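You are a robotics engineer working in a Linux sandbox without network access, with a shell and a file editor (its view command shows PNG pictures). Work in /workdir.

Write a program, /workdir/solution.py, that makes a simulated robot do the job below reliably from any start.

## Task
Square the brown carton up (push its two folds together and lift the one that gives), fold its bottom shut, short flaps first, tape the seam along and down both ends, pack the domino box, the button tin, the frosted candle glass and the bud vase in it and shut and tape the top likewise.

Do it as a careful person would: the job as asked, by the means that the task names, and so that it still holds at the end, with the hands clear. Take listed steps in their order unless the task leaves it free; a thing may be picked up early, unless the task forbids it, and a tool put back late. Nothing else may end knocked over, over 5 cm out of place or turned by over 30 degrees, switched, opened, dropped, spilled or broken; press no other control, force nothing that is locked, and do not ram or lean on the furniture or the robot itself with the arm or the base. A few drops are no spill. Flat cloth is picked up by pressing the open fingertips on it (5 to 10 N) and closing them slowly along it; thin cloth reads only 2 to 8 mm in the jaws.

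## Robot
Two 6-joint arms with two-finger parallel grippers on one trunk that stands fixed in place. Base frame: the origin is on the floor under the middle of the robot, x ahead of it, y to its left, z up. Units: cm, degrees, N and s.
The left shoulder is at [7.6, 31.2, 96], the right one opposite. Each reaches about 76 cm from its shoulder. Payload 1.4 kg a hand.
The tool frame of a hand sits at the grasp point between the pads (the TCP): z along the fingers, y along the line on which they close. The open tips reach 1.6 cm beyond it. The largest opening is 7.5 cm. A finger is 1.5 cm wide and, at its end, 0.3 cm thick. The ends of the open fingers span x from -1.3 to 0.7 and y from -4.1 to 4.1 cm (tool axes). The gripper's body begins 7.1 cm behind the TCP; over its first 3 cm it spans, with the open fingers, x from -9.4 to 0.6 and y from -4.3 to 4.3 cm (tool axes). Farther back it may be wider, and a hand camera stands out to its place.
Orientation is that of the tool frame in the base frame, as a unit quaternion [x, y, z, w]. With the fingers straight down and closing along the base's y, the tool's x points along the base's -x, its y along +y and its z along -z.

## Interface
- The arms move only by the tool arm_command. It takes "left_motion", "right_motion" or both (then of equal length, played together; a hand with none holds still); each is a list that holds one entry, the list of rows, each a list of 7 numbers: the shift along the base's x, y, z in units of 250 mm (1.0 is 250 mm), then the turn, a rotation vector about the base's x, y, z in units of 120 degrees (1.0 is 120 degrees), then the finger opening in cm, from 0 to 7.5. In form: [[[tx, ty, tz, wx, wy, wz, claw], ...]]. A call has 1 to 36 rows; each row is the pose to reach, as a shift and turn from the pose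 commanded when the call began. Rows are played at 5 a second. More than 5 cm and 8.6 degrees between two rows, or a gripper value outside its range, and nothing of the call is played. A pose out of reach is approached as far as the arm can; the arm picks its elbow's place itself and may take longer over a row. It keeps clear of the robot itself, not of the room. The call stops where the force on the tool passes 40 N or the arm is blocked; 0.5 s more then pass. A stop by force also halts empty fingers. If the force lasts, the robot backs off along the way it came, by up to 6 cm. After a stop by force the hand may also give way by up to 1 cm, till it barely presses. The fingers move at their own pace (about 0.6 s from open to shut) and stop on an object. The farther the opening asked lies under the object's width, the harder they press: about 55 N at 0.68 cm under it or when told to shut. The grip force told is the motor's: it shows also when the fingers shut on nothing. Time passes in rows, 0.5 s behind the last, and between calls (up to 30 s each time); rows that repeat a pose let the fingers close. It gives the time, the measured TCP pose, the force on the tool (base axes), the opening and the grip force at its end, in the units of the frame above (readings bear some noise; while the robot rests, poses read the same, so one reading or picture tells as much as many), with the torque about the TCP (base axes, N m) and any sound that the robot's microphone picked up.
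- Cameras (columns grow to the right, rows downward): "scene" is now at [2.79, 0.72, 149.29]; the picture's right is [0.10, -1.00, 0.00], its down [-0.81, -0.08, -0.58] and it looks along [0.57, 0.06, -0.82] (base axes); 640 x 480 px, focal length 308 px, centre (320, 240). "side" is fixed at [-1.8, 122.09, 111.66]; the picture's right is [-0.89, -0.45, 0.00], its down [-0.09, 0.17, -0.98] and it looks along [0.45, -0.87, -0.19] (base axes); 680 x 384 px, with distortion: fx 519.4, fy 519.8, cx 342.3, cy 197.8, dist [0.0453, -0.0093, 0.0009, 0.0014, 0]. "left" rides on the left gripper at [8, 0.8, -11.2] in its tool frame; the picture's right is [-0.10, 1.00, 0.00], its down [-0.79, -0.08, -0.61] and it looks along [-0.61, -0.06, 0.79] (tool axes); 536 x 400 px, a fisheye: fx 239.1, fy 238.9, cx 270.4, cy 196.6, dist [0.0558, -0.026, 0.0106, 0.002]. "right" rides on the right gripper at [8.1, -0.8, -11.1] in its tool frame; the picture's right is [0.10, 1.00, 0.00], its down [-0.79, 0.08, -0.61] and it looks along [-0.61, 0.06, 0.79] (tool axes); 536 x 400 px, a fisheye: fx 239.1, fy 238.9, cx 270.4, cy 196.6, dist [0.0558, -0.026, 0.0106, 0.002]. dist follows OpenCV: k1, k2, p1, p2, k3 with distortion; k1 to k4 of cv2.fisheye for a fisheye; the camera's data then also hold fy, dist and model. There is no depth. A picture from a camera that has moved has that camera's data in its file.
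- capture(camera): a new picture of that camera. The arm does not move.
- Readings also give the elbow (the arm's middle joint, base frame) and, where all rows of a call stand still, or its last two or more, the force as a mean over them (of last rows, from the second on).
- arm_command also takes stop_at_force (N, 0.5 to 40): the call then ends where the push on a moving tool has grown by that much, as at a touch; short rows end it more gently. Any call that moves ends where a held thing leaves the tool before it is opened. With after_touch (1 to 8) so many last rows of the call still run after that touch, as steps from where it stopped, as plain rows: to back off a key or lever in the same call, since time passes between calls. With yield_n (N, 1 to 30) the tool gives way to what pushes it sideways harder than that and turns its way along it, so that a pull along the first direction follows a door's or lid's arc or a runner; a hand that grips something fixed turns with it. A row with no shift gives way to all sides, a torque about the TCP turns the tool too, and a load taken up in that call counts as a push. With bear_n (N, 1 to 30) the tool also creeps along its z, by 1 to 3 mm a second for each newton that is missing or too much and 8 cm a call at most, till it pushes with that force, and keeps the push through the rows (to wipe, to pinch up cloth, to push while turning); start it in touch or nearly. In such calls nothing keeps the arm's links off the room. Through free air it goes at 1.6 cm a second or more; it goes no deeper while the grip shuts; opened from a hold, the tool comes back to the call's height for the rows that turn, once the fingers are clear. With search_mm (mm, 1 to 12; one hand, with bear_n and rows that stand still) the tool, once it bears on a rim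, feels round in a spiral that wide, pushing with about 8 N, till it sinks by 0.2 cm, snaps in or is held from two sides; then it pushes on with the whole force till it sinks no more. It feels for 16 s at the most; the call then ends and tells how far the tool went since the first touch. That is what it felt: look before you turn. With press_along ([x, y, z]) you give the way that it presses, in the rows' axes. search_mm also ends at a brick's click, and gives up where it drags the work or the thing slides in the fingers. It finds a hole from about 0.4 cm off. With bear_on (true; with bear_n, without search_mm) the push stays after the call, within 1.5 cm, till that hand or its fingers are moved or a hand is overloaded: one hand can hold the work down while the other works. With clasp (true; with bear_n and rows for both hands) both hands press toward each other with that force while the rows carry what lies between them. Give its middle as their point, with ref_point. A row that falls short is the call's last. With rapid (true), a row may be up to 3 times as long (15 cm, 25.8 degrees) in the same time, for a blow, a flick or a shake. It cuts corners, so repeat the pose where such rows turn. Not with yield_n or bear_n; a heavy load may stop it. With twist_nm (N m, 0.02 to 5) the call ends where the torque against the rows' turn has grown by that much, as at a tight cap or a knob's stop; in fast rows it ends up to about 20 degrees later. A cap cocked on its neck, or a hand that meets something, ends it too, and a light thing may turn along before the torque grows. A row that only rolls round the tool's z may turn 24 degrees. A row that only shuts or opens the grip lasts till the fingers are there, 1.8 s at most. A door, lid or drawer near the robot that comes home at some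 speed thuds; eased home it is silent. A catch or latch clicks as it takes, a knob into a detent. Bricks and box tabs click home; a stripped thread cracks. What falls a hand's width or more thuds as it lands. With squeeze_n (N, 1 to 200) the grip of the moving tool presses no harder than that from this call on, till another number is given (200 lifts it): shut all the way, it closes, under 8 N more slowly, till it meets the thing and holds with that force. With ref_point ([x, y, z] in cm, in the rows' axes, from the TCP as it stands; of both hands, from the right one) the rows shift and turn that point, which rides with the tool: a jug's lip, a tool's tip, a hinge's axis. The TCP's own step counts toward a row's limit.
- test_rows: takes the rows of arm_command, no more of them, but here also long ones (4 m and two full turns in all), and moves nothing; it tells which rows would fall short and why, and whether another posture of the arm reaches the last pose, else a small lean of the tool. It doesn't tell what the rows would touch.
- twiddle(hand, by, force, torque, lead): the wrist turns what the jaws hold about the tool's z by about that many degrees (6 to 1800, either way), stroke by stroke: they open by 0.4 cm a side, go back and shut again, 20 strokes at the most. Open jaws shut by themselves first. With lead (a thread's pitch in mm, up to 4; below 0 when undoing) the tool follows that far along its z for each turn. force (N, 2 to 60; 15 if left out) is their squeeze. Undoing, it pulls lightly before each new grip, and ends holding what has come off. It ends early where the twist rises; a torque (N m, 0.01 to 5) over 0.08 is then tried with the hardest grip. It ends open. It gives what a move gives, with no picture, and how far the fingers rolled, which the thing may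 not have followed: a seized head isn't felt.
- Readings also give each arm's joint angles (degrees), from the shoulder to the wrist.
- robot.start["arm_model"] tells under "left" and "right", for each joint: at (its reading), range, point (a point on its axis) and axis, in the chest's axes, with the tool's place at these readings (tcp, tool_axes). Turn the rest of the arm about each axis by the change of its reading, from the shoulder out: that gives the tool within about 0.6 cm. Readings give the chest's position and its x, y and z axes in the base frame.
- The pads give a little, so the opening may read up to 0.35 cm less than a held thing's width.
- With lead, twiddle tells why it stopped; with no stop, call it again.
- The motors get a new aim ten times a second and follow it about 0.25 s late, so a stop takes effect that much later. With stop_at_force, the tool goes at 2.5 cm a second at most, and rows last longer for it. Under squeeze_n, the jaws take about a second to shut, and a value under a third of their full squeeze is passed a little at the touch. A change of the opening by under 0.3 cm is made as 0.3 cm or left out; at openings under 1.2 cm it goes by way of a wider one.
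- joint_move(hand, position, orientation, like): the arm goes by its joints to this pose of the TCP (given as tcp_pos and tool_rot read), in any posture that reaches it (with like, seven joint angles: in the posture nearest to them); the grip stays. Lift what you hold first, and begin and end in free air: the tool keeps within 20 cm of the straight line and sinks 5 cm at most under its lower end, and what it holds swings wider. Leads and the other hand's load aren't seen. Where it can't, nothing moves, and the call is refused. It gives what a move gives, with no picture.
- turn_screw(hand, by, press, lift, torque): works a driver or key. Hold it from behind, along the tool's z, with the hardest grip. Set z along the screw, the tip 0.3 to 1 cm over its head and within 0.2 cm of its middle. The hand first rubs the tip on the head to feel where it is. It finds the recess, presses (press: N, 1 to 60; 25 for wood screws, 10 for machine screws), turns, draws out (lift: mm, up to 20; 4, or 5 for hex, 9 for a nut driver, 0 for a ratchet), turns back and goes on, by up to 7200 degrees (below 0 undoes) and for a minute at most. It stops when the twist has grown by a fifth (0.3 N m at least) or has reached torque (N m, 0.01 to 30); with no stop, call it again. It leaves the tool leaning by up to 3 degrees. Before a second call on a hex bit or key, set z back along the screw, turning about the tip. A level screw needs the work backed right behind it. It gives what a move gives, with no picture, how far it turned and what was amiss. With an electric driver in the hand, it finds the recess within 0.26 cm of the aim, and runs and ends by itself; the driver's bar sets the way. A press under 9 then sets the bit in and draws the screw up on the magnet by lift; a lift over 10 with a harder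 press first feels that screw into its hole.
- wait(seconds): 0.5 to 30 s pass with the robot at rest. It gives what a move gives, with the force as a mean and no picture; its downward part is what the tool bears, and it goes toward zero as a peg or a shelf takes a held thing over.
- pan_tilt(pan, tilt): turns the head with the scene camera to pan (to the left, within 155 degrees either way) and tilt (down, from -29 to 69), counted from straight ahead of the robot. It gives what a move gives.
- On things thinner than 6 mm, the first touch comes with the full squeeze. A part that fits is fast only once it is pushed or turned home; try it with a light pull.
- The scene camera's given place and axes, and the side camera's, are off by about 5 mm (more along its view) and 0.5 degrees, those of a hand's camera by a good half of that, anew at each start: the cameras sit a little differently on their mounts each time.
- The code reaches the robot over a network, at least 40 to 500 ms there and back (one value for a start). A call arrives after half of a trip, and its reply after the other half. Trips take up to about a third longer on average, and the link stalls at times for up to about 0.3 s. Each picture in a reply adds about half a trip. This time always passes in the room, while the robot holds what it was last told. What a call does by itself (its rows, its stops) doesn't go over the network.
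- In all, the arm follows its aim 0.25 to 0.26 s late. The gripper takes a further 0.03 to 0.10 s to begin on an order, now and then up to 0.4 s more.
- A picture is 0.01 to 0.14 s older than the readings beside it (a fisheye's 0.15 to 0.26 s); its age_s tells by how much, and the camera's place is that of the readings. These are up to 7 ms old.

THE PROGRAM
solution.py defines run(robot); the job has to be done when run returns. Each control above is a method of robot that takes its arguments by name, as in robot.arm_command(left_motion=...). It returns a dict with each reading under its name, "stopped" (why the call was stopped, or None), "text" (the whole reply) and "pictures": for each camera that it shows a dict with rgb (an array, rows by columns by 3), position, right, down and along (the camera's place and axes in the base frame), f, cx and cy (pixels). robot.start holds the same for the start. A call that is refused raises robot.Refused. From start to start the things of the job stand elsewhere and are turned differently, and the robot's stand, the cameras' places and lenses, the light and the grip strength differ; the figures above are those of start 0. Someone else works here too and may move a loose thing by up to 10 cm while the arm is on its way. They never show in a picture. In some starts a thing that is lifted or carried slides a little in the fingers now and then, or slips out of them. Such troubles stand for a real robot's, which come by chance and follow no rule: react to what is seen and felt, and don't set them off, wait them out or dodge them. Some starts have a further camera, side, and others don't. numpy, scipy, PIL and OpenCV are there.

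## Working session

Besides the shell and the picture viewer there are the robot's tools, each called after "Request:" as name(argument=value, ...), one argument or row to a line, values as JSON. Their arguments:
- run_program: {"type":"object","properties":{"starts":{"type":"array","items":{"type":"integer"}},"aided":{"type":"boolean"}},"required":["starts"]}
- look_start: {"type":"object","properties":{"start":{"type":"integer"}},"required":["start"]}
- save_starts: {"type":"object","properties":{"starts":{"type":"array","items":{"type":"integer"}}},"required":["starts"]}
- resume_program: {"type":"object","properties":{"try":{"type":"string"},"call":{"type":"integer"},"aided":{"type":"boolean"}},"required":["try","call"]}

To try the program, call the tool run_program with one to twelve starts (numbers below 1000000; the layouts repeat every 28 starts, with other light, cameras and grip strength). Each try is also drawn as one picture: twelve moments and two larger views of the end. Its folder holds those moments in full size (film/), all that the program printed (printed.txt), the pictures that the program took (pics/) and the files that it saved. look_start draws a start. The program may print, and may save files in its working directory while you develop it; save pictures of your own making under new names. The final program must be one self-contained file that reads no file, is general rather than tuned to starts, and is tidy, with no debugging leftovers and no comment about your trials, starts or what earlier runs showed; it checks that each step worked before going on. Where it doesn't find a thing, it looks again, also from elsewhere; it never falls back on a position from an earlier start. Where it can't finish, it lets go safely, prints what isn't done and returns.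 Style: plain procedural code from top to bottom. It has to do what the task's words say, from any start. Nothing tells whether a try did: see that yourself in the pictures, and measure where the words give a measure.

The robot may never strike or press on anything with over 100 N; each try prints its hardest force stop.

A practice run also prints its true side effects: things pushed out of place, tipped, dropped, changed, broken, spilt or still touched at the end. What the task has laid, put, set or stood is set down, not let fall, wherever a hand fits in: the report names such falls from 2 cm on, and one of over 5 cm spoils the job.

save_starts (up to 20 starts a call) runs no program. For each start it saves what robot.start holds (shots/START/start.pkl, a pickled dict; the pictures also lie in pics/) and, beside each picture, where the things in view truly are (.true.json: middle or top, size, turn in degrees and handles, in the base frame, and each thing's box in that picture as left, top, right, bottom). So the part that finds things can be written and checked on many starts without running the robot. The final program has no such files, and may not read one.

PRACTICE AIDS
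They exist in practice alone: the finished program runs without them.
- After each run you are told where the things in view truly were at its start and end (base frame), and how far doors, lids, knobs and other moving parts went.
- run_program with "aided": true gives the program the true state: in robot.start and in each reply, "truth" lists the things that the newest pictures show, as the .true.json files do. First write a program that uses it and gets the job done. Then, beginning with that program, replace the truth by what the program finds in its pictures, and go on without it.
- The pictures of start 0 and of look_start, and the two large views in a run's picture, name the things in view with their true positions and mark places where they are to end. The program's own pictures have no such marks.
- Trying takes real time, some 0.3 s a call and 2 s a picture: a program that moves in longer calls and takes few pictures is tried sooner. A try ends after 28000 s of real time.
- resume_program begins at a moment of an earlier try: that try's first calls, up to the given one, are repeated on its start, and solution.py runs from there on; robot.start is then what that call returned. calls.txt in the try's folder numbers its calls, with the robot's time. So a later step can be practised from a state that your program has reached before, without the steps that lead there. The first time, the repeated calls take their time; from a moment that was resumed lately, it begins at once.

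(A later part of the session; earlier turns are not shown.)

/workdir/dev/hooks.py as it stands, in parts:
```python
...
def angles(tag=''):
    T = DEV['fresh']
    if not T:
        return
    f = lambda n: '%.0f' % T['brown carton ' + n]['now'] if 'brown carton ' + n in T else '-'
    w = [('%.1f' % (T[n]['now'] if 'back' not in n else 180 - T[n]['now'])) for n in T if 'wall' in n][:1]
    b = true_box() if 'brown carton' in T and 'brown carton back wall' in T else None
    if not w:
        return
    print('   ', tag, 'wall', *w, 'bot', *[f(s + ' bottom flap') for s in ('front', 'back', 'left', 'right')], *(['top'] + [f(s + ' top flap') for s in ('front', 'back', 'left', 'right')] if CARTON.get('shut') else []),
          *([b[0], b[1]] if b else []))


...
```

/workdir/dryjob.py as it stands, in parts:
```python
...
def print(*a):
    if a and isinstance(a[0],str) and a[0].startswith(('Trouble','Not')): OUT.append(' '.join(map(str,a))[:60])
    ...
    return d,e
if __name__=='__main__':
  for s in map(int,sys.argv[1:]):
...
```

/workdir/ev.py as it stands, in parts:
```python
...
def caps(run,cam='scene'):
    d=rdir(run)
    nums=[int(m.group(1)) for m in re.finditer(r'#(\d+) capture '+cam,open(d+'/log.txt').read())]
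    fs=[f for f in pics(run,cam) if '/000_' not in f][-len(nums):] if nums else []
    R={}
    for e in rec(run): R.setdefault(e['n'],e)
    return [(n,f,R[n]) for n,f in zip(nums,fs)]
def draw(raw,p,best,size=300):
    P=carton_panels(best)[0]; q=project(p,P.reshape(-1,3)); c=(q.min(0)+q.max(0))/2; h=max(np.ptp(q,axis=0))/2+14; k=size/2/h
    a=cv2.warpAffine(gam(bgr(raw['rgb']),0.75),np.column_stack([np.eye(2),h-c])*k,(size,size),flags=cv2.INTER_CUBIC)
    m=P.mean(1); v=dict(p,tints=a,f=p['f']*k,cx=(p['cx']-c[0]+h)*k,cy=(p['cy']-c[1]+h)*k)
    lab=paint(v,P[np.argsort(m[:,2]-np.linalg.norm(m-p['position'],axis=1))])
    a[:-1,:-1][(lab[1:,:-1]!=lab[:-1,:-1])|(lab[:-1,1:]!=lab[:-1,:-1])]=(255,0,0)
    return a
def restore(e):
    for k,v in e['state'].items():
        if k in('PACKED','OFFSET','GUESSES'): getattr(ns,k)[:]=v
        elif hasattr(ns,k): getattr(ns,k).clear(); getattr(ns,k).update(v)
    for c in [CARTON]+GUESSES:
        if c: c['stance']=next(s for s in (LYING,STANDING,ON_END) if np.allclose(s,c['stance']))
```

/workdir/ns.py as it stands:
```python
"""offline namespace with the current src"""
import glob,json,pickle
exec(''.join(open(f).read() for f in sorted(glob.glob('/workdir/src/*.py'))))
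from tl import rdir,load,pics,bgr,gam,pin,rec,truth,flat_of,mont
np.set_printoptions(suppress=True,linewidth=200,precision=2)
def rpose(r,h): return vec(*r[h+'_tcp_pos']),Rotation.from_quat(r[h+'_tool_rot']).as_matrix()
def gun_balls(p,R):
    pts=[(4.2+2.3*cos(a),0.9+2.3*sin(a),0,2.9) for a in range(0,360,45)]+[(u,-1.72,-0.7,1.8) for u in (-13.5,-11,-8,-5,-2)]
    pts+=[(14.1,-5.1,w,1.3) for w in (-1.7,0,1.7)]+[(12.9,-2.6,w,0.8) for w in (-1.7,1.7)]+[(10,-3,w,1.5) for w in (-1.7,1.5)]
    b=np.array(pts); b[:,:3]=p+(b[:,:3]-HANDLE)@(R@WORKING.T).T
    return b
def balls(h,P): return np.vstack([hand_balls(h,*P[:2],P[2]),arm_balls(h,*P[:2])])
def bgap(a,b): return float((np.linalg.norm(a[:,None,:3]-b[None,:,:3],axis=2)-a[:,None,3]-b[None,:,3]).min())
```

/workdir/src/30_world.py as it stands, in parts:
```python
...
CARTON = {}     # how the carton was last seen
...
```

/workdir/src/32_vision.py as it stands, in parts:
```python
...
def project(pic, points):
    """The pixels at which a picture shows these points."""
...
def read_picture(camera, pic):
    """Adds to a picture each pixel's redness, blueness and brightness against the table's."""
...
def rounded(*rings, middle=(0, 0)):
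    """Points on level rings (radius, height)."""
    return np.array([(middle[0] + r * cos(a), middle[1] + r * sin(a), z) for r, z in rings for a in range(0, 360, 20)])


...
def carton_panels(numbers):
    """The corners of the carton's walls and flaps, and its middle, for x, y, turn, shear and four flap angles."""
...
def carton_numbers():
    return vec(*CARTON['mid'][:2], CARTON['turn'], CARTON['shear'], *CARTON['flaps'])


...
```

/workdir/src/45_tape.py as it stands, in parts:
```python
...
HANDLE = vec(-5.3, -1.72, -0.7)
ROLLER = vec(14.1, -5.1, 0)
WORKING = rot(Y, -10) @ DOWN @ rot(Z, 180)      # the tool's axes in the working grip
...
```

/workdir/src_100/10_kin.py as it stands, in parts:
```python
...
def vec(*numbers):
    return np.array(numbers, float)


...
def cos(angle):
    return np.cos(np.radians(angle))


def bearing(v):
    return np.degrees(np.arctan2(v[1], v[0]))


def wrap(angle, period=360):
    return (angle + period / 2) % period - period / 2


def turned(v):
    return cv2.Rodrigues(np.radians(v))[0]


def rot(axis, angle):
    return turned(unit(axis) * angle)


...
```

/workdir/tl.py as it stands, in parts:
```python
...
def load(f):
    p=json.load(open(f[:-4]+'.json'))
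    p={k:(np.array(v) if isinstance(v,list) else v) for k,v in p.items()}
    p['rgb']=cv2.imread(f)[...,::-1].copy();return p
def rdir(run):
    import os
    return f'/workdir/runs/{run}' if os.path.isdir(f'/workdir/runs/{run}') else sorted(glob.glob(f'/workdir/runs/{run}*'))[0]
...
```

View /workdir/runs/102_start30/film.png

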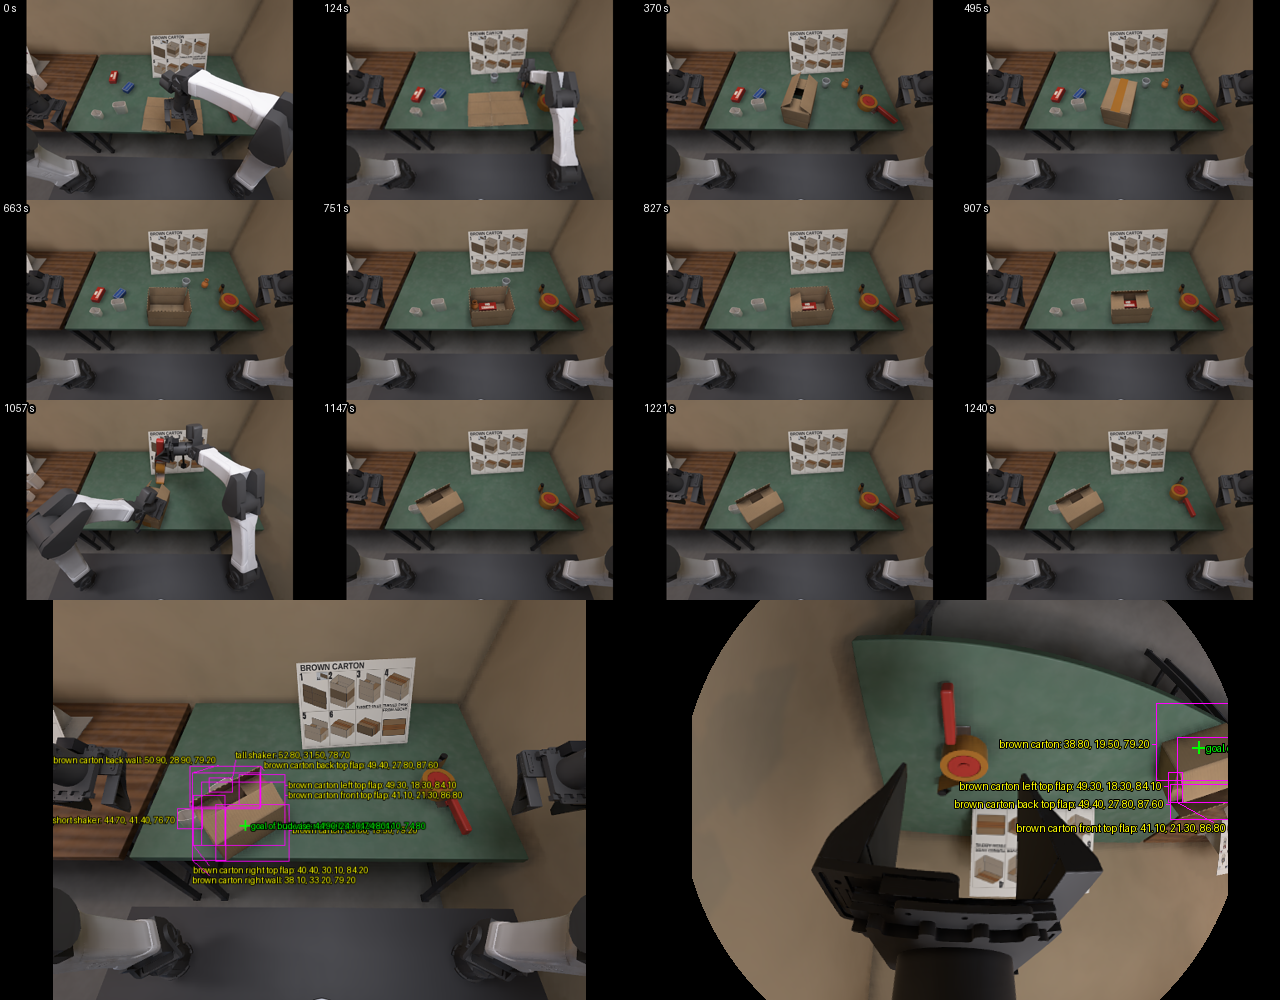

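```bash
cd /workdir && grep -v '^#' runs/102_start30/log.txt | sed -n '/MARK 19 .* 472/,/MARK half 566/p' | cut -c1-150 | sed 's/wall [0-9.]* bot [-0-9]* [-0-9]* [-0-9]* [-0-9]* //' | awk '/^    push/{printf " |p %s %s\n",$2,$3;next}{printf "%s%s",(NR>1&&prev?"\n":""),$0; prev=1}' | grep -v '^$' | head -90
```

```text
MARK 19 shut_short_flaps  472 t=867
    see 7172/0.88 7146/0.88 (2) [43.6 -5.3 79.1] turn 5.8 shear -2.0 flaps [2.0, -2.0, 61.0, 97.0] ERR [ 0.6  0.1 -0.3] 0.1 max 1.3
     top 1 - 84 -
     top 1 0 84 94 [43.  -5.4 79.2] 6.0
     top 1 -0 84 94 [43.5 -5.6 79.2] 7.4
     top 1 17 84 94 [42.8 -5.6 79.2] 6.0
     top 1 36 84 103 [43.  -5.7 79.2] 4.5
     top 1 52 86 103 [43.7 -5.6 79.2] 2.6
     top -5 61 87 105 [43.9 -5.5 79.2] 2.2
     top -1 28 84 98 [44.5 -5.4 79.2] 3.7
     top -1 28 84 85 [44.5 -5.4 79.2] 3.7
MARK 19 shut_short_flaps  483 t=890
    see 5409/0.84 5315/0.84 5369/0.83 (54) [45.9 -5.4 79.1] turn 3.7 shear -2.0 flaps [57.0, -11.0, 86.0, 120.0] ERR [ 1.4 -0.1 -0.6] 0.5 max 3.0
     top -1 - 84 -
MARK 20 shut_long_flaps  484 t=890
    see 5542/0.75 5538/0.71 5544/0.74 (27) [45.8 -5.3 79.1] turn 3.6 shear -2.0 flaps [57.0, -10.0, 86.0, 120.0] ERR [ 1.2  0.  -0.7] 0.2 max 2.9
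     top -1 - 84 -
     top -1 28 84 85 [45.1 -5.5 79.2] 3.0
     top -1 27 84 85 [46.   1.5 79.2] 75.7
     top -1 27 84 85 [45.9  1.6 79.2] 76.4
MARK 20 shut_long_flaps  492 t=932
    see 4160/0.77 1511/-0.58 4164/0.77 (54) [46.4  1.8 79.1] turn 75.9 shear -2.0 flaps [44.0, 1.0, 85.0, 166.0] ERR [ 0.3 -0.2 -0.4] -2.7 max 1.2
     top 8 27 84 85 [45.9  1.5 79.2] 75.7 |p -1.7 2.2
     top 10 27 84 85 [46.   1.5 79.2] 76.1 |p 1.9 3.3
     top 14 27 84 85 [46.   1.6 79.2] 76.1 |p 10.0 3.8
     top 19 27 84 85 [46.   1.6 79.3] 76.4 |p 17.7 4.3
     top 23 27 84 85 [46.   1.6 79.2] 76.4 |p 23.5 5.1
     top 24 27 85 85 [46.   1.6 79.2] 76.4 |p 23.8 6.7
     top 25 27 85 85 [46.   1.6 79.2] 76.4 |p 24.9 8.1
     top 25 27 85 85 [46.   1.6 79.2] 76.4 |p 25.4 9.6
     top 25 27 85 85 [46.   1.6 79.2] 76.4 |p 26.3 11.0
     top 26 27 85 85 [46.   1.6 79.2] 76.4 |p 27.0 12.5
     top 26 27 85 85 [46.   1.6 79.2] 76.4 |p 27.7 14.0
     top 28 27 85 85 [46.   1.6 79.2] 76.4 |p 30.0 15.2
IN shut_long_flaps:1533
Trouble: a flap is stuck
MARK 20 shut_long_flaps  510 t=976
    see 4424/0.80 4447/0.80 4430/0.80 (54) [46.9  1.7 79.1] turn 76.9 shear -2.0 flaps [44.0, 15.0, 85.0, 166.0] ERR [ 0.3 -0.2 -0.4] -2.8 max 1.2
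     top 14 27 84 85 [46.4  1.5 79.2] 77.2 |p 9.2 2.0
     top 21 27 84 85 [46.4  1.5 79.2] 77.2 |p 19.0 2.3
     top 24 27 84 85 [46.4  1.5 79.2] 77.1 |p 22.4 3.4
     top 24 27 85 85 [46.4  1.5 79.2] 77.1 |p 23.1 4.9
     top 25 27 85 85 [46.4  1.5 79.2] 77.1 |p 23.5 6.4
     top 27 27 85 85 [46.4  1.5 79.2] 77.1 |p 26.3 7.6
     top 28 27 85 85 [46.4  1.5 79.2] 77.1 |p 26.2 9.1
     top 29 27 86 85 [46.4  1.6 79.2] 77.2 |p 28.4 10.4
     top 34 27 86 85 [46.4  1.6 79.2] 77.2 |p 33.6 11.3
     top 37 27 86 85 [46.4  1.6 79.2] 77.2 |p 35.1 12.7
     top 44 27 87 86 [46.4  1.6 79.2] 77.2 |p 43.3 13.2
     top 60 27 88 87 [46.4  1.6 79.2] 77.2 |p 57.9 12.8
     top 65 27 88 88 [46.4  1.6 79.2] 77.2 |p 64.5 13.5
     top 76 27 89 89 [46.4  1.6 79.2] 77.2 |p 71.8 14.1
     top 89 27 90 90 [46.4  1.6 79.2] 77.2
     top 43 27 87 86 [46.6  2.5 79.2] 81.8
MARK 20 shut_long_flaps  531 t=1021
    see 4845/0.85 4825/0.85 4842/0.86 (12) [47.1  2.6 79.1] turn 81.2 shear -2.0 flaps [41.0, 44.0, 83.0, 165.0]
MARK 21 seal  532 t=1021
    see 4861/0.85 (1) [47.1  2.6 79.1] turn 81.6 shear -2.0 flaps [41.0, 44.0, 83.0, 164.0]
    look tall [0.7, 0.2] -2; short [0.7, 0.1] -0; gun [0.3, 0.2] 0
hand sees tape gun 5.2 [ 0.1 -1.2] -1.5
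width tape gun 21.8
    red tape gun c=[49.0, -47.1, 76.9] y=38.0 t=0
     top 44 30 87 92 [45.5  5.  79.2] 73.7
ROLL [-10.5   8.5  80.    0.    0. ] -> [  0.4 -10.9   8.6] trim [-0.2  0.   0. ] 
ROLL [-10.5   8.   80.    0.    0. ] -> [  0.4 -11.2   8.9] trim [-0.3  0.   0. ] 
roller [-0.9  0. ] 1.2
    gun {'name': 'red tape gun', 'centre': [60.4, 0.2, 102.3], 'size': [30.7, 12.5, 5.8], 'yaw': -4.0, 'tilt': 91, 'foot_top_z': [86.0, 118.6], 'handl
MARK aim 546 t=1057
ROLL [-15.   7.  82.   0.   0.] -> [  0.2 -16.2   8.2] trim [-0.4  0.   0. ] 
ROLL [-14.5   0.   84.    0.    0. ] -> [ -0.1 -15.2   0.8] trim [-0.3  0.   0. ] 
ROLL [-14.   -0.5  84.    0.    0. ] -> [  0.  -14.6  -0.2] trim [-0.3  0.  -0.2] 
ROLL [-12.6  -0.5  84.    7.    0. ] -> [-0.3 -9.5 -0.8] trim [-0.2  0.  -0.2] 
ROLL [-12.6   0.5  84.    7.    0. ] -> [-0.3 -9.4 -0.4] trim [-0.1  0.  -0.2] 
ROLL [-12.6   1.5  84.    7.    0. ] -> [-0.3 -9.5  0.6] trim [ 0.   0.  -0.2] 
ROLL [-12.6   2.5  84.    7.    0. ] -> [-0.3 -9.5  1.3] trim [ 0.2  0.  -0.2] 
ROLL [-12.6   3.5  84.    7.    0. ] -> [-0.3 -9.4  2.8] trim [ 0.3  0.  -0.2] 
ROLL [-12.6   3.5  83.    1.5   0. ] -> [  0.4 -10.7   3.2] trim [ 0.1  0.  -0.2] 
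ROLL [-12.6   4.3  83.    1.5   0. ] -> [  0.2 -10.5   3.4] trim [ 0.   0.  -0.2] 
ROLL [-12.6   5.1  83.    1.5   0. ] -> [  0.2 -10.5   4.6] trim [-0.   0.  -0.2] 
ROLL [-12.6   5.9  83.    1.5   0. ] -> [  0.2 -10.8   5.9] trim [-0.1  0.  -0.2] 
ROLL [-9.6  6.9 80.   0.   0.5] -> [  0.4 -10.    7.3] trim [-0.3  0.2 -0.2] 
ROLL [-9.6  6.9 80.   0.   0.5] -> [  0.2 -10.    7. ] trim [-0.3  0.4 -0.2] 
ROLL [-9.6  6.9 80.   0.   0.5] -> [ 0.2 -9.8  7. ] trim [-0.4  0.6 -0.2] 
ROLL [-9.4  6.7 77.   0.   4. ] -> [ -1.2 -10.    5.1] trim [ 0.1  0.9 -0.2] 
ROLL [-9.2  6.7 75.   0.   8. ] -> [-3.2 -9.4  2.2] trim [ 0.9  1.1 -0.2] 
ROLL [-6.   6.7 73.   0.   9. ] -> [-3.3 -9.2  2.8] trim [ 1.7  2.3 -0.2] 
ROLL [-3.   6.7 72.   0.   9. ] -> [-3.1 -8.4  4.1] trim [ 2.5  3.5 -0.2] 
roller [-0.8  8.6] 4.7
    gun {'name': 'red tape gun', 'centre': [54.4, -1.3, 97.8], 'size': [30.7, 12.5, 5.8], 'yaw': -26.0, 'tilt': 86, 'foot_top_z': [81.2, 114.5], 'hand
MARK half 566 t=1082
```

```bash
cd /workdir && cat ev.py; grep '^tape \|^roller\|rip\|snap' runs/102_start30/log.txt | grep -v '^#' | cut -c1-130 | head -40
```

```text
import ns,re; from ns import *
def caps(run,cam='scene'):
    d=rdir(run)
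    nums=[int(m.group(1)) for m in re.finditer(r'#(\d+) capture '+cam,open(d+'/log.txt').read())]
    fs=[f for f in pics(run,cam) if '/000_' not in f][-len(nums):] if nums else []
    R={}
    for e in rec(run): R.setdefault(e['n'],e)
    return [(n,f,R[n]) for n,f in zip(nums,fs)]
def draw(raw,p,best,size=300):
    P=carton_panels(best)[0]; q=project(p,P.reshape(-1,3)); c=(q.min(0)+q.max(0))/2; h=max(np.ptp(q,axis=0))/2+14; k=size/2/h
    a=cv2.warpAffine(gam(bgr(raw['rgb']),0.75),np.column_stack([np.eye(2),h-c])*k,(size,size),flags=cv2.INTER_CUBIC)
    m=P.mean(1); v=dict(p,tints=a,f=p['f']*k,cx=(p['cx']-c[0]+h)*k,cy=(p['cy']-c[1]+h)*k)
    lab=paint(v,P[np.argsort(m[:,2]-np.linalg.norm(m-p['position'],axis=1))])
    a[:-1,:-1][(lab[1:,:-1]!=lab[:-1,:-1])|(lab[:-1,1:]!=lab[:-1,:-1])]=(255,0,0)
    return a
def restore(e):
    for k,v in e['state'].items():
        if k in('PACKED','OFFSET','GUESSES'): getattr(ns,k)[:]=v
        elif hasattr(ns,k): getattr(ns,k).clear(); getattr(ns,k).update(v)
    for c in [CARTON]+GUESSES:
        if c: c['stance']=next(s for s in (LYING,STANDING,ON_END) if np.allclose(s,c['stance']))
roller [-0.7  0.2] 1.8
ROLL [-12.6   0.5  84.    7.    0. ] -> [  0.2 -10.8   0.6] trim [-0.1  0.  -0.3] ['rip']
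ROLL [-12.6   2.5  84.    7.    0. ] -> [  0.6 -10.8   2.3] trim [ 0.1  0.  -0.3] ['rip']
ROLL [-9.4  6.7 77.   0.   4. ] -> [ 0.7 -9.4  6.7] trim [-0.3  0.3 -0.3] ['rip']
ROLL [-6.   6.7 73.   0.   9. ] -> [ 0.4 -6.3  6.5] trim [ 0.   0.1 -0.3] ['rip']
ROLL [-3.   6.7 72.   0.   9. ] -> [ 0.6 -3.3  6.5] trim [ 0.1  0.3 -0.3] ['rip']
roller [-1.1  2.6] 8.8
ROLL [ 3.   6.7 55.   0.   9. ] -> [0.9 3.1 6.5] trim [ 0.1  0.3 -0.3] ['rip, rip']
ROLL [ 7.   6.7 46.   0.   9. ] -> [0.9 6.8 6.4] trim [ 0.2  0.4 -0.3] ['rip']
ROLL [10.4  6.7 41.   0.   9. ] -> [ 0.8 10.4  6.4] trim [ 0.3  0.4 -0.3] ['rip']
ROLL [12.8  6.7 40.   0.   2. ] -> [ 1.5 13.6  6.5] trim [ 0.2 -0.1 -0.3] ['rip']
ROLL [12.6  3.6 38.  -7.   0. ] -> [-0.6  8.1  6.7] trim [-2.9 -0.1 -7.5] ['rip']
ROLL [12.6  0.2 41.  -7.   0. ] -> [-0.1  4.4  6.4] trim [-1.6 -0.1 -9.9] ['rip']
ROLL [12.6  0.3 46.  -6.   0. ] -> [1.8 2.7 5.1] trim [ -1.8  -0.1 -12.3] ['rip']
ROLL [16.  2. 50.  0.  0.] -> [ 2.  15.4  3.3] trim [-0.4  0.   0. ] ['snap']
tape 9999888988888899888898898899999999999999999555556
roller [-0.7  0.3] 1.7
ROLL [-12.6   1.5  84.    7.    0. ] -> [  0.2 -11.3   1.5] trim [-0.   0.  -0.4] ['rip']
ROLL [-9.6  6.9 80.   0.   0.5] -> [ 1.3 -9.8  7.3] trim [-0.2  0.1 -0.4] ['rip']
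ROLL [-6.   6.7 73.   0.   9. ] -> [ 0.5 -6.5  6.4] trim [ 0.   0.3 -0.4] ['rip']
ROLL [-3.   6.7 72.   0.   9. ] -> [ 0.7 -3.2  6.4] trim [ 0.   0.4 -0.4] ['rip']
roller [-1.   1.2] 9.5
ROLL [ 3.   6.7 55.   0.   9. ] -> [0.9 3.1 6.4] trim [ 0.1  0.3 -0.4] ['rip, rip']
ROLL [ 7.   6.7 46.   0.   9. ] -> [0.7 6.8 6.4] trim [ 0.2  0.4 -0.4] ['rip']
ROLL [10.4  6.7 41.   0.   9. ] -> [ 0.7 10.3  6.4] trim [ 0.3  0.5 -0.4] ['rip']
ROLL [12.6  0.3 51.  -6.   0. ] -> [ 1.4 11.6  0.3] trim [-1.1 -0.  -2.1] ['snap']
tape 9888898888888888888888988889998999999999999555555
roller [-0.9  0. ] 1.2
roller [-0.8  8.6] 4.7
IN seal:1545 take:749 grip:282
```

```bash
cd /workdir && cat > t.py <<'EOF'
from ev import *
C=caps('102_start30')
ims=[]
for n,f,e in C:
    if n in (283,343,483,492,531) or 262<n<270 or 326<n<334:
        restore(e); raw=load(f); p=read_picture('scene',raw)
        nums=carton_numbers()
        a=draw(raw,p,nums,320); b=draw(raw,p,nums,320)
        P=carton_panels(nums)[0]; q=project(p,P.reshape(-1,3)); c=(q.min(0)+q.max(0))/2; h=max(np.ptp(q,axis=0))/2+14; k=320/2/h
        a=cv2.warpAffine(gam(bgr(raw['rgb']),0.75),np.column_stack([np.eye(2),h-c])*k,(320,320),flags=cv2.INTER_CUBIC)
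        cv2.putText(a,str(n),(5,20),0,0.6,(255,255,255),2)
        ims.append(a)
print(len(ims))
ims+= [ims[0]*0]*(-len(ims)%4)
cv2.imwrite('v/a.png',np.vstack([np.hstack(ims[i:i+4]) for i in range(0,len(ims),4)]))
EOF
./py t.py; grep -v '^#' runs/102_start30/log.txt | sed -n '/MARK half 250/,/MARK 13 seal  282/p' | cut -c1-120
```

```text
2
MARK half 250 t=427
     wall 89.2 bot 90 90 90 - [45.8  0.4 86.6] 76.1
     wall 89.2 bot 90 90 90 - [45.8  0.4 86.6] 76.1
ROLL [ 3.   6.7 55.   0.   9. ] -> [0.9 3.1 6.5] trim [ 0.1  0.3 -0.3] ['rip, rip']
ROLL [ 7.   6.7 46.   0.   9. ] -> [0.9 6.8 6.4] trim [ 0.2  0.4 -0.3] ['rip']
ROLL [10.4  6.7 41.   0.   9. ] -> [ 0.8 10.4  6.4] trim [ 0.3  0.4 -0.3] ['rip']
ROLL [12.8  6.7 40.   0.   2. ] -> [ 1.5 13.6  6.5] trim [ 0.2 -0.1 -0.3] ['rip']
ROLL [12.8  3.8 38.   0.   0. ] -> [ 2.9 12.7  6.2] trim [-0.6 -0.1 -1.5] 
ROLL [12.8  3.8 38.   0.   0. ] -> [ 3.  12.5  6.4] trim [-1.3 -0.1 -2.7] 
ROLL [12.8  3.8 38.   0.   0. ] -> [ 3.1 12.4  6.4] trim [-2.1 -0.1 -3.9] 
ROLL [12.8  3.8 38.   0.   0. ] -> [ 3.  12.5  6.3] trim [-2.9 -0.1 -5.1] 
ROLL [12.8  3.8 38.   0.   0. ] -> [ 2.9 12.6  6.3] trim [-3.6 -0.1 -6.3] 
ROLL [12.6  3.6 38.  -7.   0. ] -> [-0.6  8.1  6.7] trim [-2.9 -0.1 -7.5] ['rip']
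ROLL [12.6  1.5 41.  -7.   0. ] -> [-1.4  4.8  6.5] trim [-2.1 -0.1 -8.7] 
ROLL [12.6  0.2 41.  -7.   0. ] -> [-0.1  4.4  6.4] trim [-1.6 -0.1 -9.9] ['rip']
ROLL [12.6  0.2 41.  -7.   0. ] -> [0.8 4.1 6.2] trim [ -1.5  -0.1 -11.1] 
ROLL [12.6  0.2 41.  -7.   0. ] -> [1.2 3.8 4.8] trim [ -1.6  -0.1 -12.3] 
ROLL [12.6  0.3 46.  -6.   0. ] -> [1.8 2.7 5.1] trim [ -1.8  -0.1 -12.3] ['rip']
ROLL [12.6  0.3 51.  -6.   0. ] -> [2.6 2.4 5.5] trim [ -2.4  -0.1 -12.3] 
ROLL [16.  2. 50.  0.  0.] -> [ 2.  15.4  3.3] trim [-0.4  0.   0. ] ['snap']
     wall 89.2 bot 90 90 90 - [45.9  0.5 86.6] 76.1
MARK 13 seal  282 t=494
```

View /workdir/v/a.png

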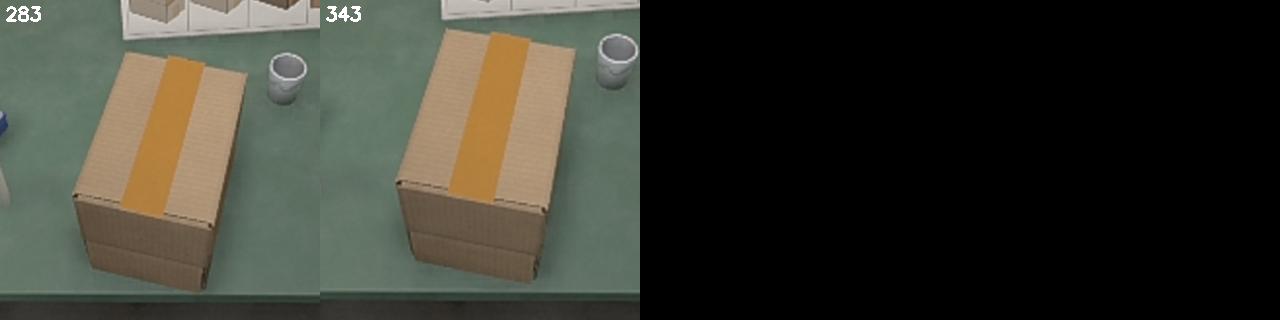

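```bash
cd /workdir && sed -n '/^#25[6-9] /,/^#27[0-2] /p' runs/102_start30/log.txt | head -34 | cut -c1-150; echo; sed -n '/^#32[2-9] /,/^#33[5] /p' runs/102_start30/log.txt | head -30| cut -c1-150; grep ROLL runs/096_start30/log.txt | tail -12 | cut -c1-120
```

```text
#256 t=443 | R [ 24.6   7.5 108.3] e[2.  2.  9.7] r[ 14. -14.  -0.] F[ -2.   1. -10.] g2.18  ['heard: rip']
ROLL [10.4  6.7 41.   0.   9. ] -> [ 0.8 10.4  6.4] trim [ 0.3  0.4 -0.3] ['rip']
#257 capture scene
#258 t=446 | R [ 21.5   8.7 108.4] e[0.1 0.4 2.5] r[ 3. -2.  0.] F[ 1.  1. -2.] g2.18  ['heard: rip']
ROLL [12.8  6.7 40.   0.   2. ] -> [ 1.5 13.6  6.5] trim [ 0.2 -0.1 -0.3] ['rip']
#259 t=446 | R [ 21.4   9.  107.1] e[-0.1  0.6  2.5] r[ 3. -2.  1.] F[-1. -2. -2.] g2.18  
ROLL [12.8  3.8 38.   0.   0. ] -> [ 2.9 12.7  6.2] trim [-0.6 -0.1 -1.5] 
#260 t=448 | R [ 21.2   8.6 107. ] e[-0.1  0.8  3.6] r[ 6. -3.  1.] F[-2. -3. -3.] g2.18  
ROLL [12.8  3.8 38.   0.   0. ] -> [ 3.  12.5  6.4] trim [-1.3 -0.1 -2.7] 
#261 t=448 | R [ 21.1   8.  106.9] e[-0.1  1.   4.6] r[ 8. -5.  1.] F[-2. -4. -5.] g2.18  
ROLL [12.8  3.8 38.   0.   0. ] -> [ 3.1 12.4  6.4] trim [-2.1 -0.1 -3.9] 
#262 t=449 | R [ 20.7   7.4 106.6] e[-0.3  1.2  5.5] r[ 9. -6.  2.] F[-1. -4. -6.] g2.18  
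ROLL [12.8  3.8 38.   0.   0. ] -> [ 3.  12.5  6.3] trim [-2.9 -0.1 -5.1] 
#263 t=450 | R [ 20.3   6.8 106.3] e[-0.5  1.3  6.4] r[11. -7.  2.] F[ 0. -2. -7.] g2.18  
ROLL [12.8  3.8 38.   0.   0. ] -> [ 2.9 12.6  6.3] trim [-3.6 -0.1 -6.3] 
#264 t=452 | R [ 23.    4.5 105.4] e[-0.8  1.6  6.3] r[11. -6.  4.] F[ 3. -1. -7.] g2.18  ['heard: rip']
ROLL [12.6  3.6 38.  -7.   0. ] -> [-0.6  8.1  6.7] trim [-2.9 -0.1 -7.5] ['rip']
#265 t=453 | R [ 25.6   4.1 104.3] e[0.7 0.7 7.6] r[ 10. -12.  -0.] F[-1.  1. -9.] g2.18  
ROLL [12.6  1.5 41.  -7.   0. ] -> [-1.4  4.8  6.5] trim [-2.1 -0.1 -8.7] 
#266 t=454 | R [ 25.7   4.8 103.5] e[0.6 0.6 9.3] r[ 12. -15.  -0.] F[  1.   3. -11.] g2.18  ['heard: rip']
ROLL [12.6  0.2 41.  -7.   0. ] -> [-0.1  4.4  6.4] trim [-1.6 -0.1 -9.9] ['rip']
#267 t=455 | R [ 26.    5.8 102.8] e[0.7 1.2 9.8] r[ 12. -17.  -0.] F[ -3.  -2. -12.] g2.18  
ROLL [12.6  0.2 41.  -7.   0. ] -> [0.8 4.1 6.2] trim [ -1.5  -0.1 -11.1] 
#268 t=456 | R [ 25.9   6.8 100.5] e[0.6 2.  8.7] r[  7. -19.   1.] F[ -7.  -9. -10.] g2.35  
ROLL [12.6  0.2 41.  -7.   0. ] -> [1.2 3.8 4.8] trim [ -1.6  -0.1 -12.3] 
#269 t=457 | R [ 27.4   6.2 101.6] e[1.  1.4 9.6] r[  8. -21.   0.] F[ -5.  -5. -11.] g2.35  ['heard: rip']
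ROLL [12.6  0.3 46.  -6.   0. ] -> [1.8 2.7 5.1] trim [ -1.8  -0.1 -12.3] ['rip']
#270 t=458 | R [ 28.9   5.1 103.9] e[ 1.   0.8 10.6] r[ 13. -19.  -1.] F[ -1.   1. -12.] g2.35  

#322 t=567 | R [ 24.6   7.5 108.3] e[2.2 2.1 9.7] r[ 14. -14.   0.] F[-3. -1. -9.] g2.18  ['heard: rip']
ROLL [10.4  6.7 41.   0.   9. ] -> [ 0.7 10.3  6.4] trim [ 0.3  0.5 -0.4] ['rip']
#323 capture scene
#324 t=570 | R [ 21.4   8.5 108.4] e[0.2 0.3 2.5] r[ 4. -2. -0.] F[ 1.  2. -2.] g2.18  
ROLL [12.8  6.7 40.   0.   2. ] -> [ 1.3 13.7  6.4] trim [ 0.2 -0.  -0.4] 
#325 t=571 | R [ 21.4   8.7 105.1] e[-0.   0.2  0.5] r[1. 0. 0.] F[-1. -2.  0.] g2.18  
ROLL [12.8  3.8 38.   0.   0. ] -> [ 1.6 12.9  3.8] trim [-0.  -0.  -0.4] 
#326 t=572 | R [ 21.7   8.5 105.8] e[-3.   2.2  0.7] r[5. 5. 8.] F[ 5. -4. -0.] g2.18  
ROLL [12.6  3.6 38.  -7.   0. ] -> [ 1.9 12.3  4.7] trim [-0.4 -0.  -1.1] 
#327 t=573 | R [ 22.5   7.9 104.1] e[-3.   2.2  0.9] r[4. 5. 8.] F[ 7. -2. -0.] g2.18  
ROLL [12.6  1.5 41.  -7.   0. ] -> [ 1.6 11.8  2.7] trim [-0.7 -0.  -1.8] 
#328 t=574 | R [ 22.4   7.6 102. ] e[-3.   2.1  0.9] r[4. 4. 8.] F[ 7. -2. -0.] g2.18  
ROLL [12.6  0.2 41.  -7.   0. ] -> [ 1.3 11.7  0.7] trim [-0.8 -0.  -2.1] 
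#329 t=575 | R [ 23.7   7.2 102.7] e[-2.7  1.7  0.5] r[4. 4. 7.] F[ 7. -0. -1.] g2.18  
ROLL [12.6  0.3 46.  -6.   0. ] -> [ 1.3 11.7  0.3] trim [-0.9 -0.  -2.1] 
#330 t=577 | R [ 25.1   6.7 103.7] e[-2.8  1.7  0.2] r[3. 5. 7.] F[ 8.  0. -1.] g2.18  ['heard: snap']
ROLL [12.6  0.3 51.  -6.   0. ] -> [ 1.4 11.6  0.3] trim [-1.1 -0.  -2.1] ['snap']
#331 t=579 | R [ 21.6   8.4 106.9] e[0.1 0.2 1.3] r[ 2. -2.  0.] F[-1. -1. -1.] g2.18  
ROLL [16.  2. 50.  0.  0.] -> [ 2.  15.6  3.5] trim [-0.4  0.   0. ] 
#332 t=582 | R [ 22.7 -16.  121.3] e[ 1.2 -0.5  0.9] r[-0. -3. -3.] F[-2.  1. -2.] g2.18  
#333 t=586 | L [ 50.1   9.9 101.6] e[-0.2 -0.1 -0.1] r[0. 1. 0.] F[0. 0. 0.] g6.02  
     wall 89.2 bot 90 90 90 - [46.6  0.  86.6] 78.0
#334 t=594 | R [ 45.6 -43.  107.3] e[ 0.1  8.3 22.4] r[ -4. -20.  30.] F[ 46.   2. -58.] g2.18  
#335 t=597 | R [ 46.  -51.2  85.6] e[0.5 0.1 0.7] r[ 1. -1. -0.] F[ 0. -1. -2.] g2.18  
ROLL [-3.   6.7 72.   0.   9. ] -> [-0.1 -3.4  6.8] trim [-0.   0.4 -0.6] ['rip']
ROLL [ 3.   6.7 55.   0.   9. ] -> [-0.1  3.   6.7] trim [ 0.   0.3 -0.6] ['rip, rip']
ROLL [ 7.   6.7 46.   0.   9. ] -> [-0.3  7.1  6.6] trim [ 0.1  0.3 -0.6] ['rip']
ROLL [10.4  6.7 41.   0.   9. ] -> [-0.3 10.   6.4] trim [ 0.2  0.5 -0.6] ['rip']
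ROLL [12.8  6.7 40.   0.   2. ] -> [-0.1 13.8  5.5] trim [ 0.3 -0.1 -0.6] ['rip']
ROLL [12.8  3.8 38.   0.   0. ] -> [ 0.5 13.4  2.8] trim [ 0.1 -0.1  0. ] 
ROLL [12.6  3.6 38.  -7.   0. ] -> [ 1.  12.8  4.7] trim [-0.3 -0.1 -0.7] ['rip']
ROLL [12.6  1.5 41.  -7.   0. ] -> [ 0.6 12.7  2. ] trim [-0.6 -0.1 -1. ] ['rip']
ROLL [12.6  0.2 41.  -7.   0. ] -> [ 0.1 12.7 -0.1] trim [-0.6 -0.1 -0.8] ['snap, rip']
ROLL [12.6  0.3 46.  -6.   0. ] -> [ 0.2 12.5  1. ] trim [-0.7 -0.1 -0.8] 
ROLL [12.6  0.3 51.  -6.   0. ] -> [ 0.3 12.5  1.1] trim [-0.8 -0.1 -0.8] ['snap']
ROLL [16.  2. 50.  0.  0.] -> [ 0.8 15.8  3.5] trim [-0.3  0.   0. ] 
```

```bash
cd /workdir && grep '^    gun' runs/102_start30/log.txt runs/102_start5/log.txt| cut -c1-420 | head -5; cat > t.py <<'EOF'
from ev import *
C=caps('102_start30')
print([n for n,f,e in C if n>210])
ims=[]
for n,f,e in C:
    if n in (257,323,250,249,229,230):
        restore(e); raw=load(f); p=read_picture('scene',raw)
        P,R=rpose(e['r'],'right')
        roller = P + (rounded((1.35, -2.4), (1.35, 2.4)) + ROLLER - HANDLE) @ (R @ WORKING.T).T
        q=project(p,roller); c=q.mean(0); h=45; k=400/2/h
        a=cv2.warpAffine(gam(bgr(raw['rgb']),0.75),np.column_stack([np.eye(2),h-c])*k,(400,400),flags=cv2.INTER_CUBIC)
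        cv2.polylines(a,[cv2.convexHull(((q-c+h)*k).astype(np.int32))],True,(255,0,0),1)
        mid,A=CARTON['mid'],rot(Z,CARTON['turn'])
        s=project(p,mid+np.array([(0,-11,5.4),(0,11.3,5.4),(0,11.3,0)])@A.T)
        cv2.polylines(a,[((s-c+h)*k).astype(np.int32)],False,(0,255,0),1)
        cv2.putText(a,str(n),(5,20),0,0.6,(255,255,255),2)
        ims.append(a)
cv2.imwrite('v/a.png',np.hstack(ims))
EOF
./py t.py
```

```text
runs/102_start30/log.txt:    gun {'name': 'red tape gun', 'centre': [59.5, -2.9, 109.9], 'size': [30.7, 12.5, 5.8], 'yaw': -11.0, 'tilt': 90, 'foot_top_z': [93.6, 126.2], 'handles': [[56.0, -2.2, 118.7]]} centre off -0.5 box off -0.3 read w [-1.0, -0.008, -0.018]
runs/102_start30/log.txt:    gun {'name': 'red tape gun', 'centre': [50.2, -0.5, 108.1], 'size': [30.7, 12.5, 5.8], 'yaw': -15.0, 'tilt': 89, 'foot_top_z': [91.5, 124.7], 'handles': [[45.6, 0.7, 116.4]]} centre off -0.6 box off -0.3 read w [-1.0, 0.003, -0.002]
runs/102_start30/log.txt:    gun {'name': 'red tape gun', 'centre': [59.5, -2.8, 110.1], 'size': [30.7, 12.5, 5.8], 'yaw': -11.0, 'tilt': 90, 'foot_top_z': [93.8, 126.4], 'handles': [[56.1, -2.1, 119.0]]} centre off -0.4 box off -0.5 read w [-1.0, -0.006, -0.017]
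runs/102_start30/log.txt:    gun {'name': 'red tape gun', 'centre': [50.0, -0.1, 108.1], 'size': [30.7, 12.5, 5.8], 'yaw': -15.0, 'tilt': 90, 'foot_top_z': [91.5, 124.6], 'handles': [[45.4, 1.0, 116.3]]} centre off -0.5 box off -0.6 read w [-1.0, 0.006, -0.004]
runs/102_start30/log.txt:    gun {'name': 'red tape gun', 'centre': [60.4, 0.2, 102.3], 'size': [30.7, 12.5, 5.8], 'yaw': -4.0, 'tilt': 91, 'foot_top_z': [86.0, 118.6], 'handles': [[57.0, 0.5, 111.2]]} centre off -0.6 box off 2.1 read w [-1.0, -0.009, -0.019]
[216, 217, 218, 230, 250, 257, 283, 284, 285, 297, 316, 323, 343, 344, 345, 358, 369, 370, 371, 384, 385, 386, 399, 400, 401, 414, 415, 416, 421, 422, 435, 436, 452, 468, 473, 484, 485, 493, 511, 532, 533, 534, 546, 566, 573, 596, 597, 604, 607, 610, 613, 616, 629]
```

View /workdir/v/a.png

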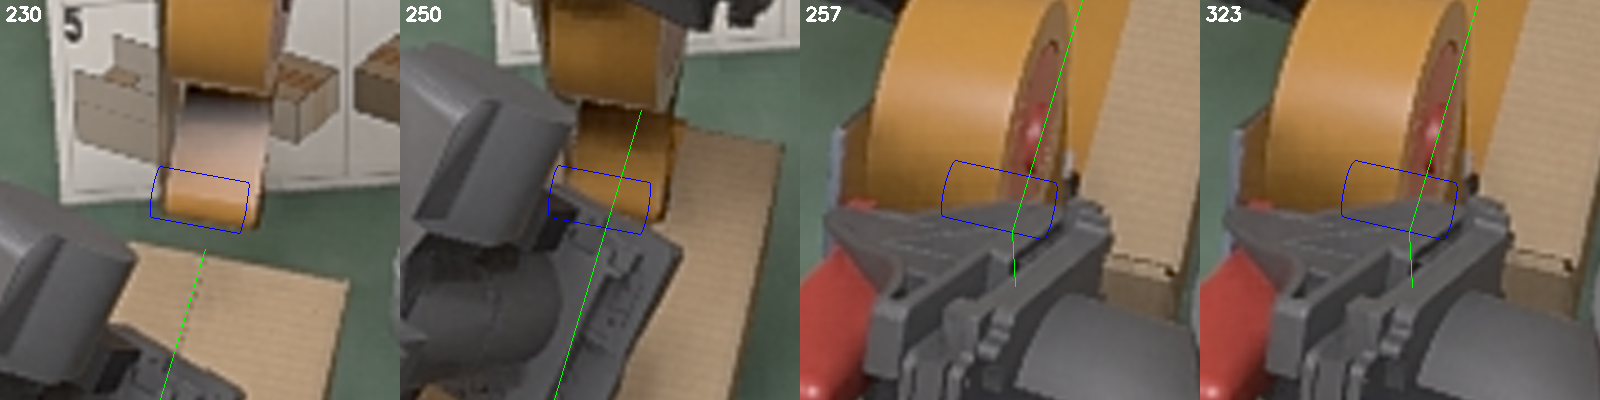

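```bash
cd /workdir && cat > roll.py <<'EOF'
"""roll.py RUN n0 n1: read and true roller place in the box frame"""
import sys; from ev import *
def true_roller(T,Rread):
    t=T['red tape gun']; c=vec(*t['centre']); h=vec(*t['handles'][0])-c
    B=Rread@WORKING.T
    def res(v):
        Q=turned(v)@B
        return np.r_[(Q@vec(-9.43,-1.72,0)-h)/0.1,(Q[2,2]-cos(t['tilt']))*57.3/0.5,wrap(bearing(Q[:,2])-90-t['yaw'],90)/50,v/30]
    v=optimize.least_squares(res,np.zeros(3)).x; Q=turned(v)@B
    return c+Q@ROLLER,Q,v
if __name__=='__main__':
  run,a,b=sys.argv[1],int(sys.argv[2]),int(sys.argv[3])
  L={}
  for l in open(rdir(run)+'/log.txt'):
    m=re.match(r'#(\d+) ',l)
    if m: n=int(m.group(1))
    if l.startswith('ROLL'): L[n]=l
  seen=set()
  for e in rec(run):
    n=e['n']
    if a<=n<=b and n in L and n not in seen:
        seen.add(n); T=e['truth']; restore(e)
        f,k=vec(*T['brown carton']['centre']),vec(*T['brown carton back wall']['centre']); m=(f+k)/2
        A=rot(Z,CARTON['turn']+wrap(bearing(k-f)-CARTON['turn'],180))
        r,Q,v=true_roller(T,rpose(e['r'],'right')[1])
        l=L[n]; print(n,re.sub(r'\s+',' ',l[5:l.index('trim')]),'TRUE',(A.T@(r-m)).round(1),'w',(A.T@Q[:,2]*57.3).round(0)[1:],'tilt %.0f'%np.degrees(np.arcsin(-Q[2,0])),l[l.rindex('] ')+2:].strip(),'' if 'red tape gun' in e['fresh'] else 'STALE')
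EOF
./py roll.py 102_start30 295 332; ./py roll.py 102_start30 254 262; ./py roll.py 096_start30 0 999 | tail -9
```

```text
295 [-10.5 8.5 80. 0. 0. ] -> [ 0.5 -11.1 8.7]  TRUE [  0.4 -11.4   8.5] w [-2. -0.] tilt 80  
296 [-10.5 8. 80. 0. 0. ] -> [ 0.4 -11.3 8.9]  TRUE [  0.4 -11.5   8.7] w [-3. -0.] tilt 79  
298 [-15. 7. 82. 0. 0.] -> [ 1.3 -15.9 7.9]  TRUE [  1.7 -16.1   7.9] w [-2. -2.] tilt 80  
299 [-14.5 0. 84. 0. 0. ] -> [ 0.7 -15.4 0.8]  TRUE [  0.9 -15.6   0.5] w [-3. -0.] tilt 82  
300 [-14. -0.5 84. 0. 0. ] -> [ 0.6 -15. 0.1]  TRUE [  0.6 -15.3  -0.1] w [-4. -0.] tilt 82  
301 [-12.6 -0.5 84. 7. 0. ] -> [ 0.3 -11.4 -0.8]  TRUE [  0.1 -12.5  -0.9] w [-2.  0.] tilt 85  
302 [-12.6 0.5 84. 7. 0. ] -> [ 0.3 -11.4 0.1]  TRUE [  0.1 -12.5   0. ] w [-2. -0.] tilt 85  
303 [-12.6 1.5 84. 7. 0. ] -> [ 0.2 -11.3 1.5]  TRUE [  0.1 -12.6   1.5] w [-2. -0.] tilt 85 ['rip'] 
304 [-12.6 2.5 84. 7. 0. ] -> [ 0.4 -11.3 2.3]  TRUE [  0.3 -12.6   2.3] w [0. 0.] tilt 85  
305 [-12.6 2.5 83. 1.5 0. ] -> [ 0.9 -12.1 2.4]  TRUE [  0.8 -12.7   2.2] w [-1.  0.] tilt 84  
306 [-12.6 3.3 83. 1.5 0. ] -> [ 0.8 -12.1 2.8]  TRUE [  0.8 -12.6   2.7] w [-1.  0.] tilt 84  
307 [-12.6 4.1 83. 1.5 0. ] -> [ 0.8 -12. 3.8]  TRUE [  0.7 -12.7   3.6] w [-3. -0.] tilt 84  
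308 [-12.6 4.9 83. 1.5 0. ] -> [ 0.7 -12. 5.3]  TRUE [  0.7 -12.6   5.3] w [-1.  0.] tilt 83  
309 [-12.6 5.7 83. 1.5 0. ] -> [ 0.6 -11.6 5.7]  TRUE [  0.7 -12.2   5.8] w [-1.  0.] tilt 84  
310 [-12.6 6.5 83. 1.5 0. ] -> [ 0.7 -11.6 6.7]  TRUE [  0.7 -12.2   6.7] w [-1.  0.] tilt 84  
311 [-9.6 6.9 80. 0. 0.5] -> [ 1.3 -9.8 7.3]  TRUE [  1.1 -10.    7.1] w [-4. -0.] tilt 80 ['rip'] 
312 [-9.4 6.7 77. 0. 4. ] -> [ 0.7 -9.6 6.6]  TRUE [  0.7 -10.    6.5] w [-0.  0.] tilt 77  
313 [-9.2 6.7 75. 0. 8. ] -> [ 0.2 -8.8 6.3]  TRUE [ 0.2 -9.2  6.5] w [-2.  1.] tilt 75  
314 [-6. 6.7 73. 0. 9. ] -> [ 0.5 -6.5 6.4]  TRUE [ 0.4 -7.1  6.5] w [-2.  1.] tilt 72 ['rip'] 
315 [-3. 6.7 72. 0. 9. ] -> [ 0.7 -3.2 6.4]  TRUE [ 0.8 -3.9  6.5] w [-0. -0.] tilt 70 ['rip'] 
320 [ 3. 6.7 55. 0. 9. ] -> [0.9 3.1 6.4]  TRUE [0.4 2.5 6.4] w [-1.  1.] tilt 54 ['rip, rip'] 
321 [ 7. 6.7 46. 0. 9. ] -> [0.7 6.8 6.4]  TRUE [0.1 6.1 6.4] w [-0.  1.] tilt 44 ['rip'] 
322 [10.4 6.7 41. 0. 9. ] -> [ 0.7 10.3 6.4]  TRUE [0.1 9.4 6.5] w [-1.  2.] tilt 39 ['rip'] 
324 [12.8 6.7 40. 0. 2. ] -> [ 1.3 13.7 6.4]  TRUE [ 0.6 13.2  6. ] w [-2.  2.] tilt 40  
325 [12.8 3.8 38. 0. 0. ] -> [ 1.6 12.9 3.8]  TRUE [ 1.1 12.6  3.5] w [-3.  1.] tilt 37  
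326 [12.6 3.6 38. -7. 0. ] -> [ 1.9 12.3 4.7]  TRUE [ 1.7 12.7  4.1] w [-2. -1.] tilt 37  
327 [12.6 1.5 41. -7. 0. ] -> [ 1.6 11.8 2.7]  TRUE [ 1.8 12.5  2.2] w [ 0. -1.] tilt 38  
328 [12.6 0.2 41. -7. 0. ] -> [ 1.3 11.7 0.7]  TRUE [ 1.4 12.7  0. ] w [ 0. -1.] tilt 39  
329 [12.6 0.3 46. -6. 0. ] -> [ 1.3 11.7 0.3]  TRUE [ 1.3 12.5 -0.3] w [ 0. -1.] tilt 43  
330 [12.6 0.3 51. -6. 0. ] -> [ 1.4 11.6 0.3]  TRUE [ 1.2 12.4 -0.3] w [-1. -1.] tilt 48 ['snap'] 
331 [16. 2. 50. 0. 0.] -> [ 2. 15.6 3.5]  TRUE [ 1.9 15.7  2.8] w [ 1. -1.] tilt 48  
254 [ 3. 6.7 55. 0. 9. ] -> [0.9 3.1 6.5]  TRUE [0.4 2.2 6.4] w [-0.  1.] tilt 54 ['rip, rip'] 
255 [ 7. 6.7 46. 0. 9. ] -> [0.9 6.8 6.4]  TRUE [0.4 5.7 6.4] w [0. 1.] tilt 44 ['rip'] 
256 [10.4 6.7 41. 0. 9. ] -> [ 0.8 10.4 6.4]  TRUE [0.3 9.  6.5] w [1. 1.] tilt 39 ['rip'] 
258 [12.8 6.7 40. 0. 2. ] -> [ 1.5 13.6 6.5]  TRUE [ 0.9 12.6  6. ] w [-2.  2.] tilt 39 ['rip'] 
259 [12.8 3.8 38. 0. 0. ] -> [ 2.9 12.7 6.2]  TRUE [ 2.5 12.1  5.8] w [-2. -2.] tilt 35  
260 [12.8 3.8 38. 0. 0. ] -> [ 3. 12.5 6.4]  TRUE [ 2.5 11.8  6. ] w [-2. -4.] tilt 34  
261 [12.8 3.8 38. 0. 0. ] -> [ 3.1 12.4 6.4]  TRUE [ 2.8 11.8  6.1] w [-3. -7.] tilt 33  
262 [12.8 3.8 38. 0. 0. ] -> [ 3. 12.5 6.3]  TRUE [ 2.6 11.9  6. ] w [-4. -8.] tilt 32  Traceback (most recent call last):
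  File "/workdir/roll.py", line 24, in <module>
    A=rot(Z,CARTON['turn']+wrap(bearing(k-f)-CARTON['turn'],180))
            ~~~~~~^^^^^^^^
KeyError: 'turn'
```

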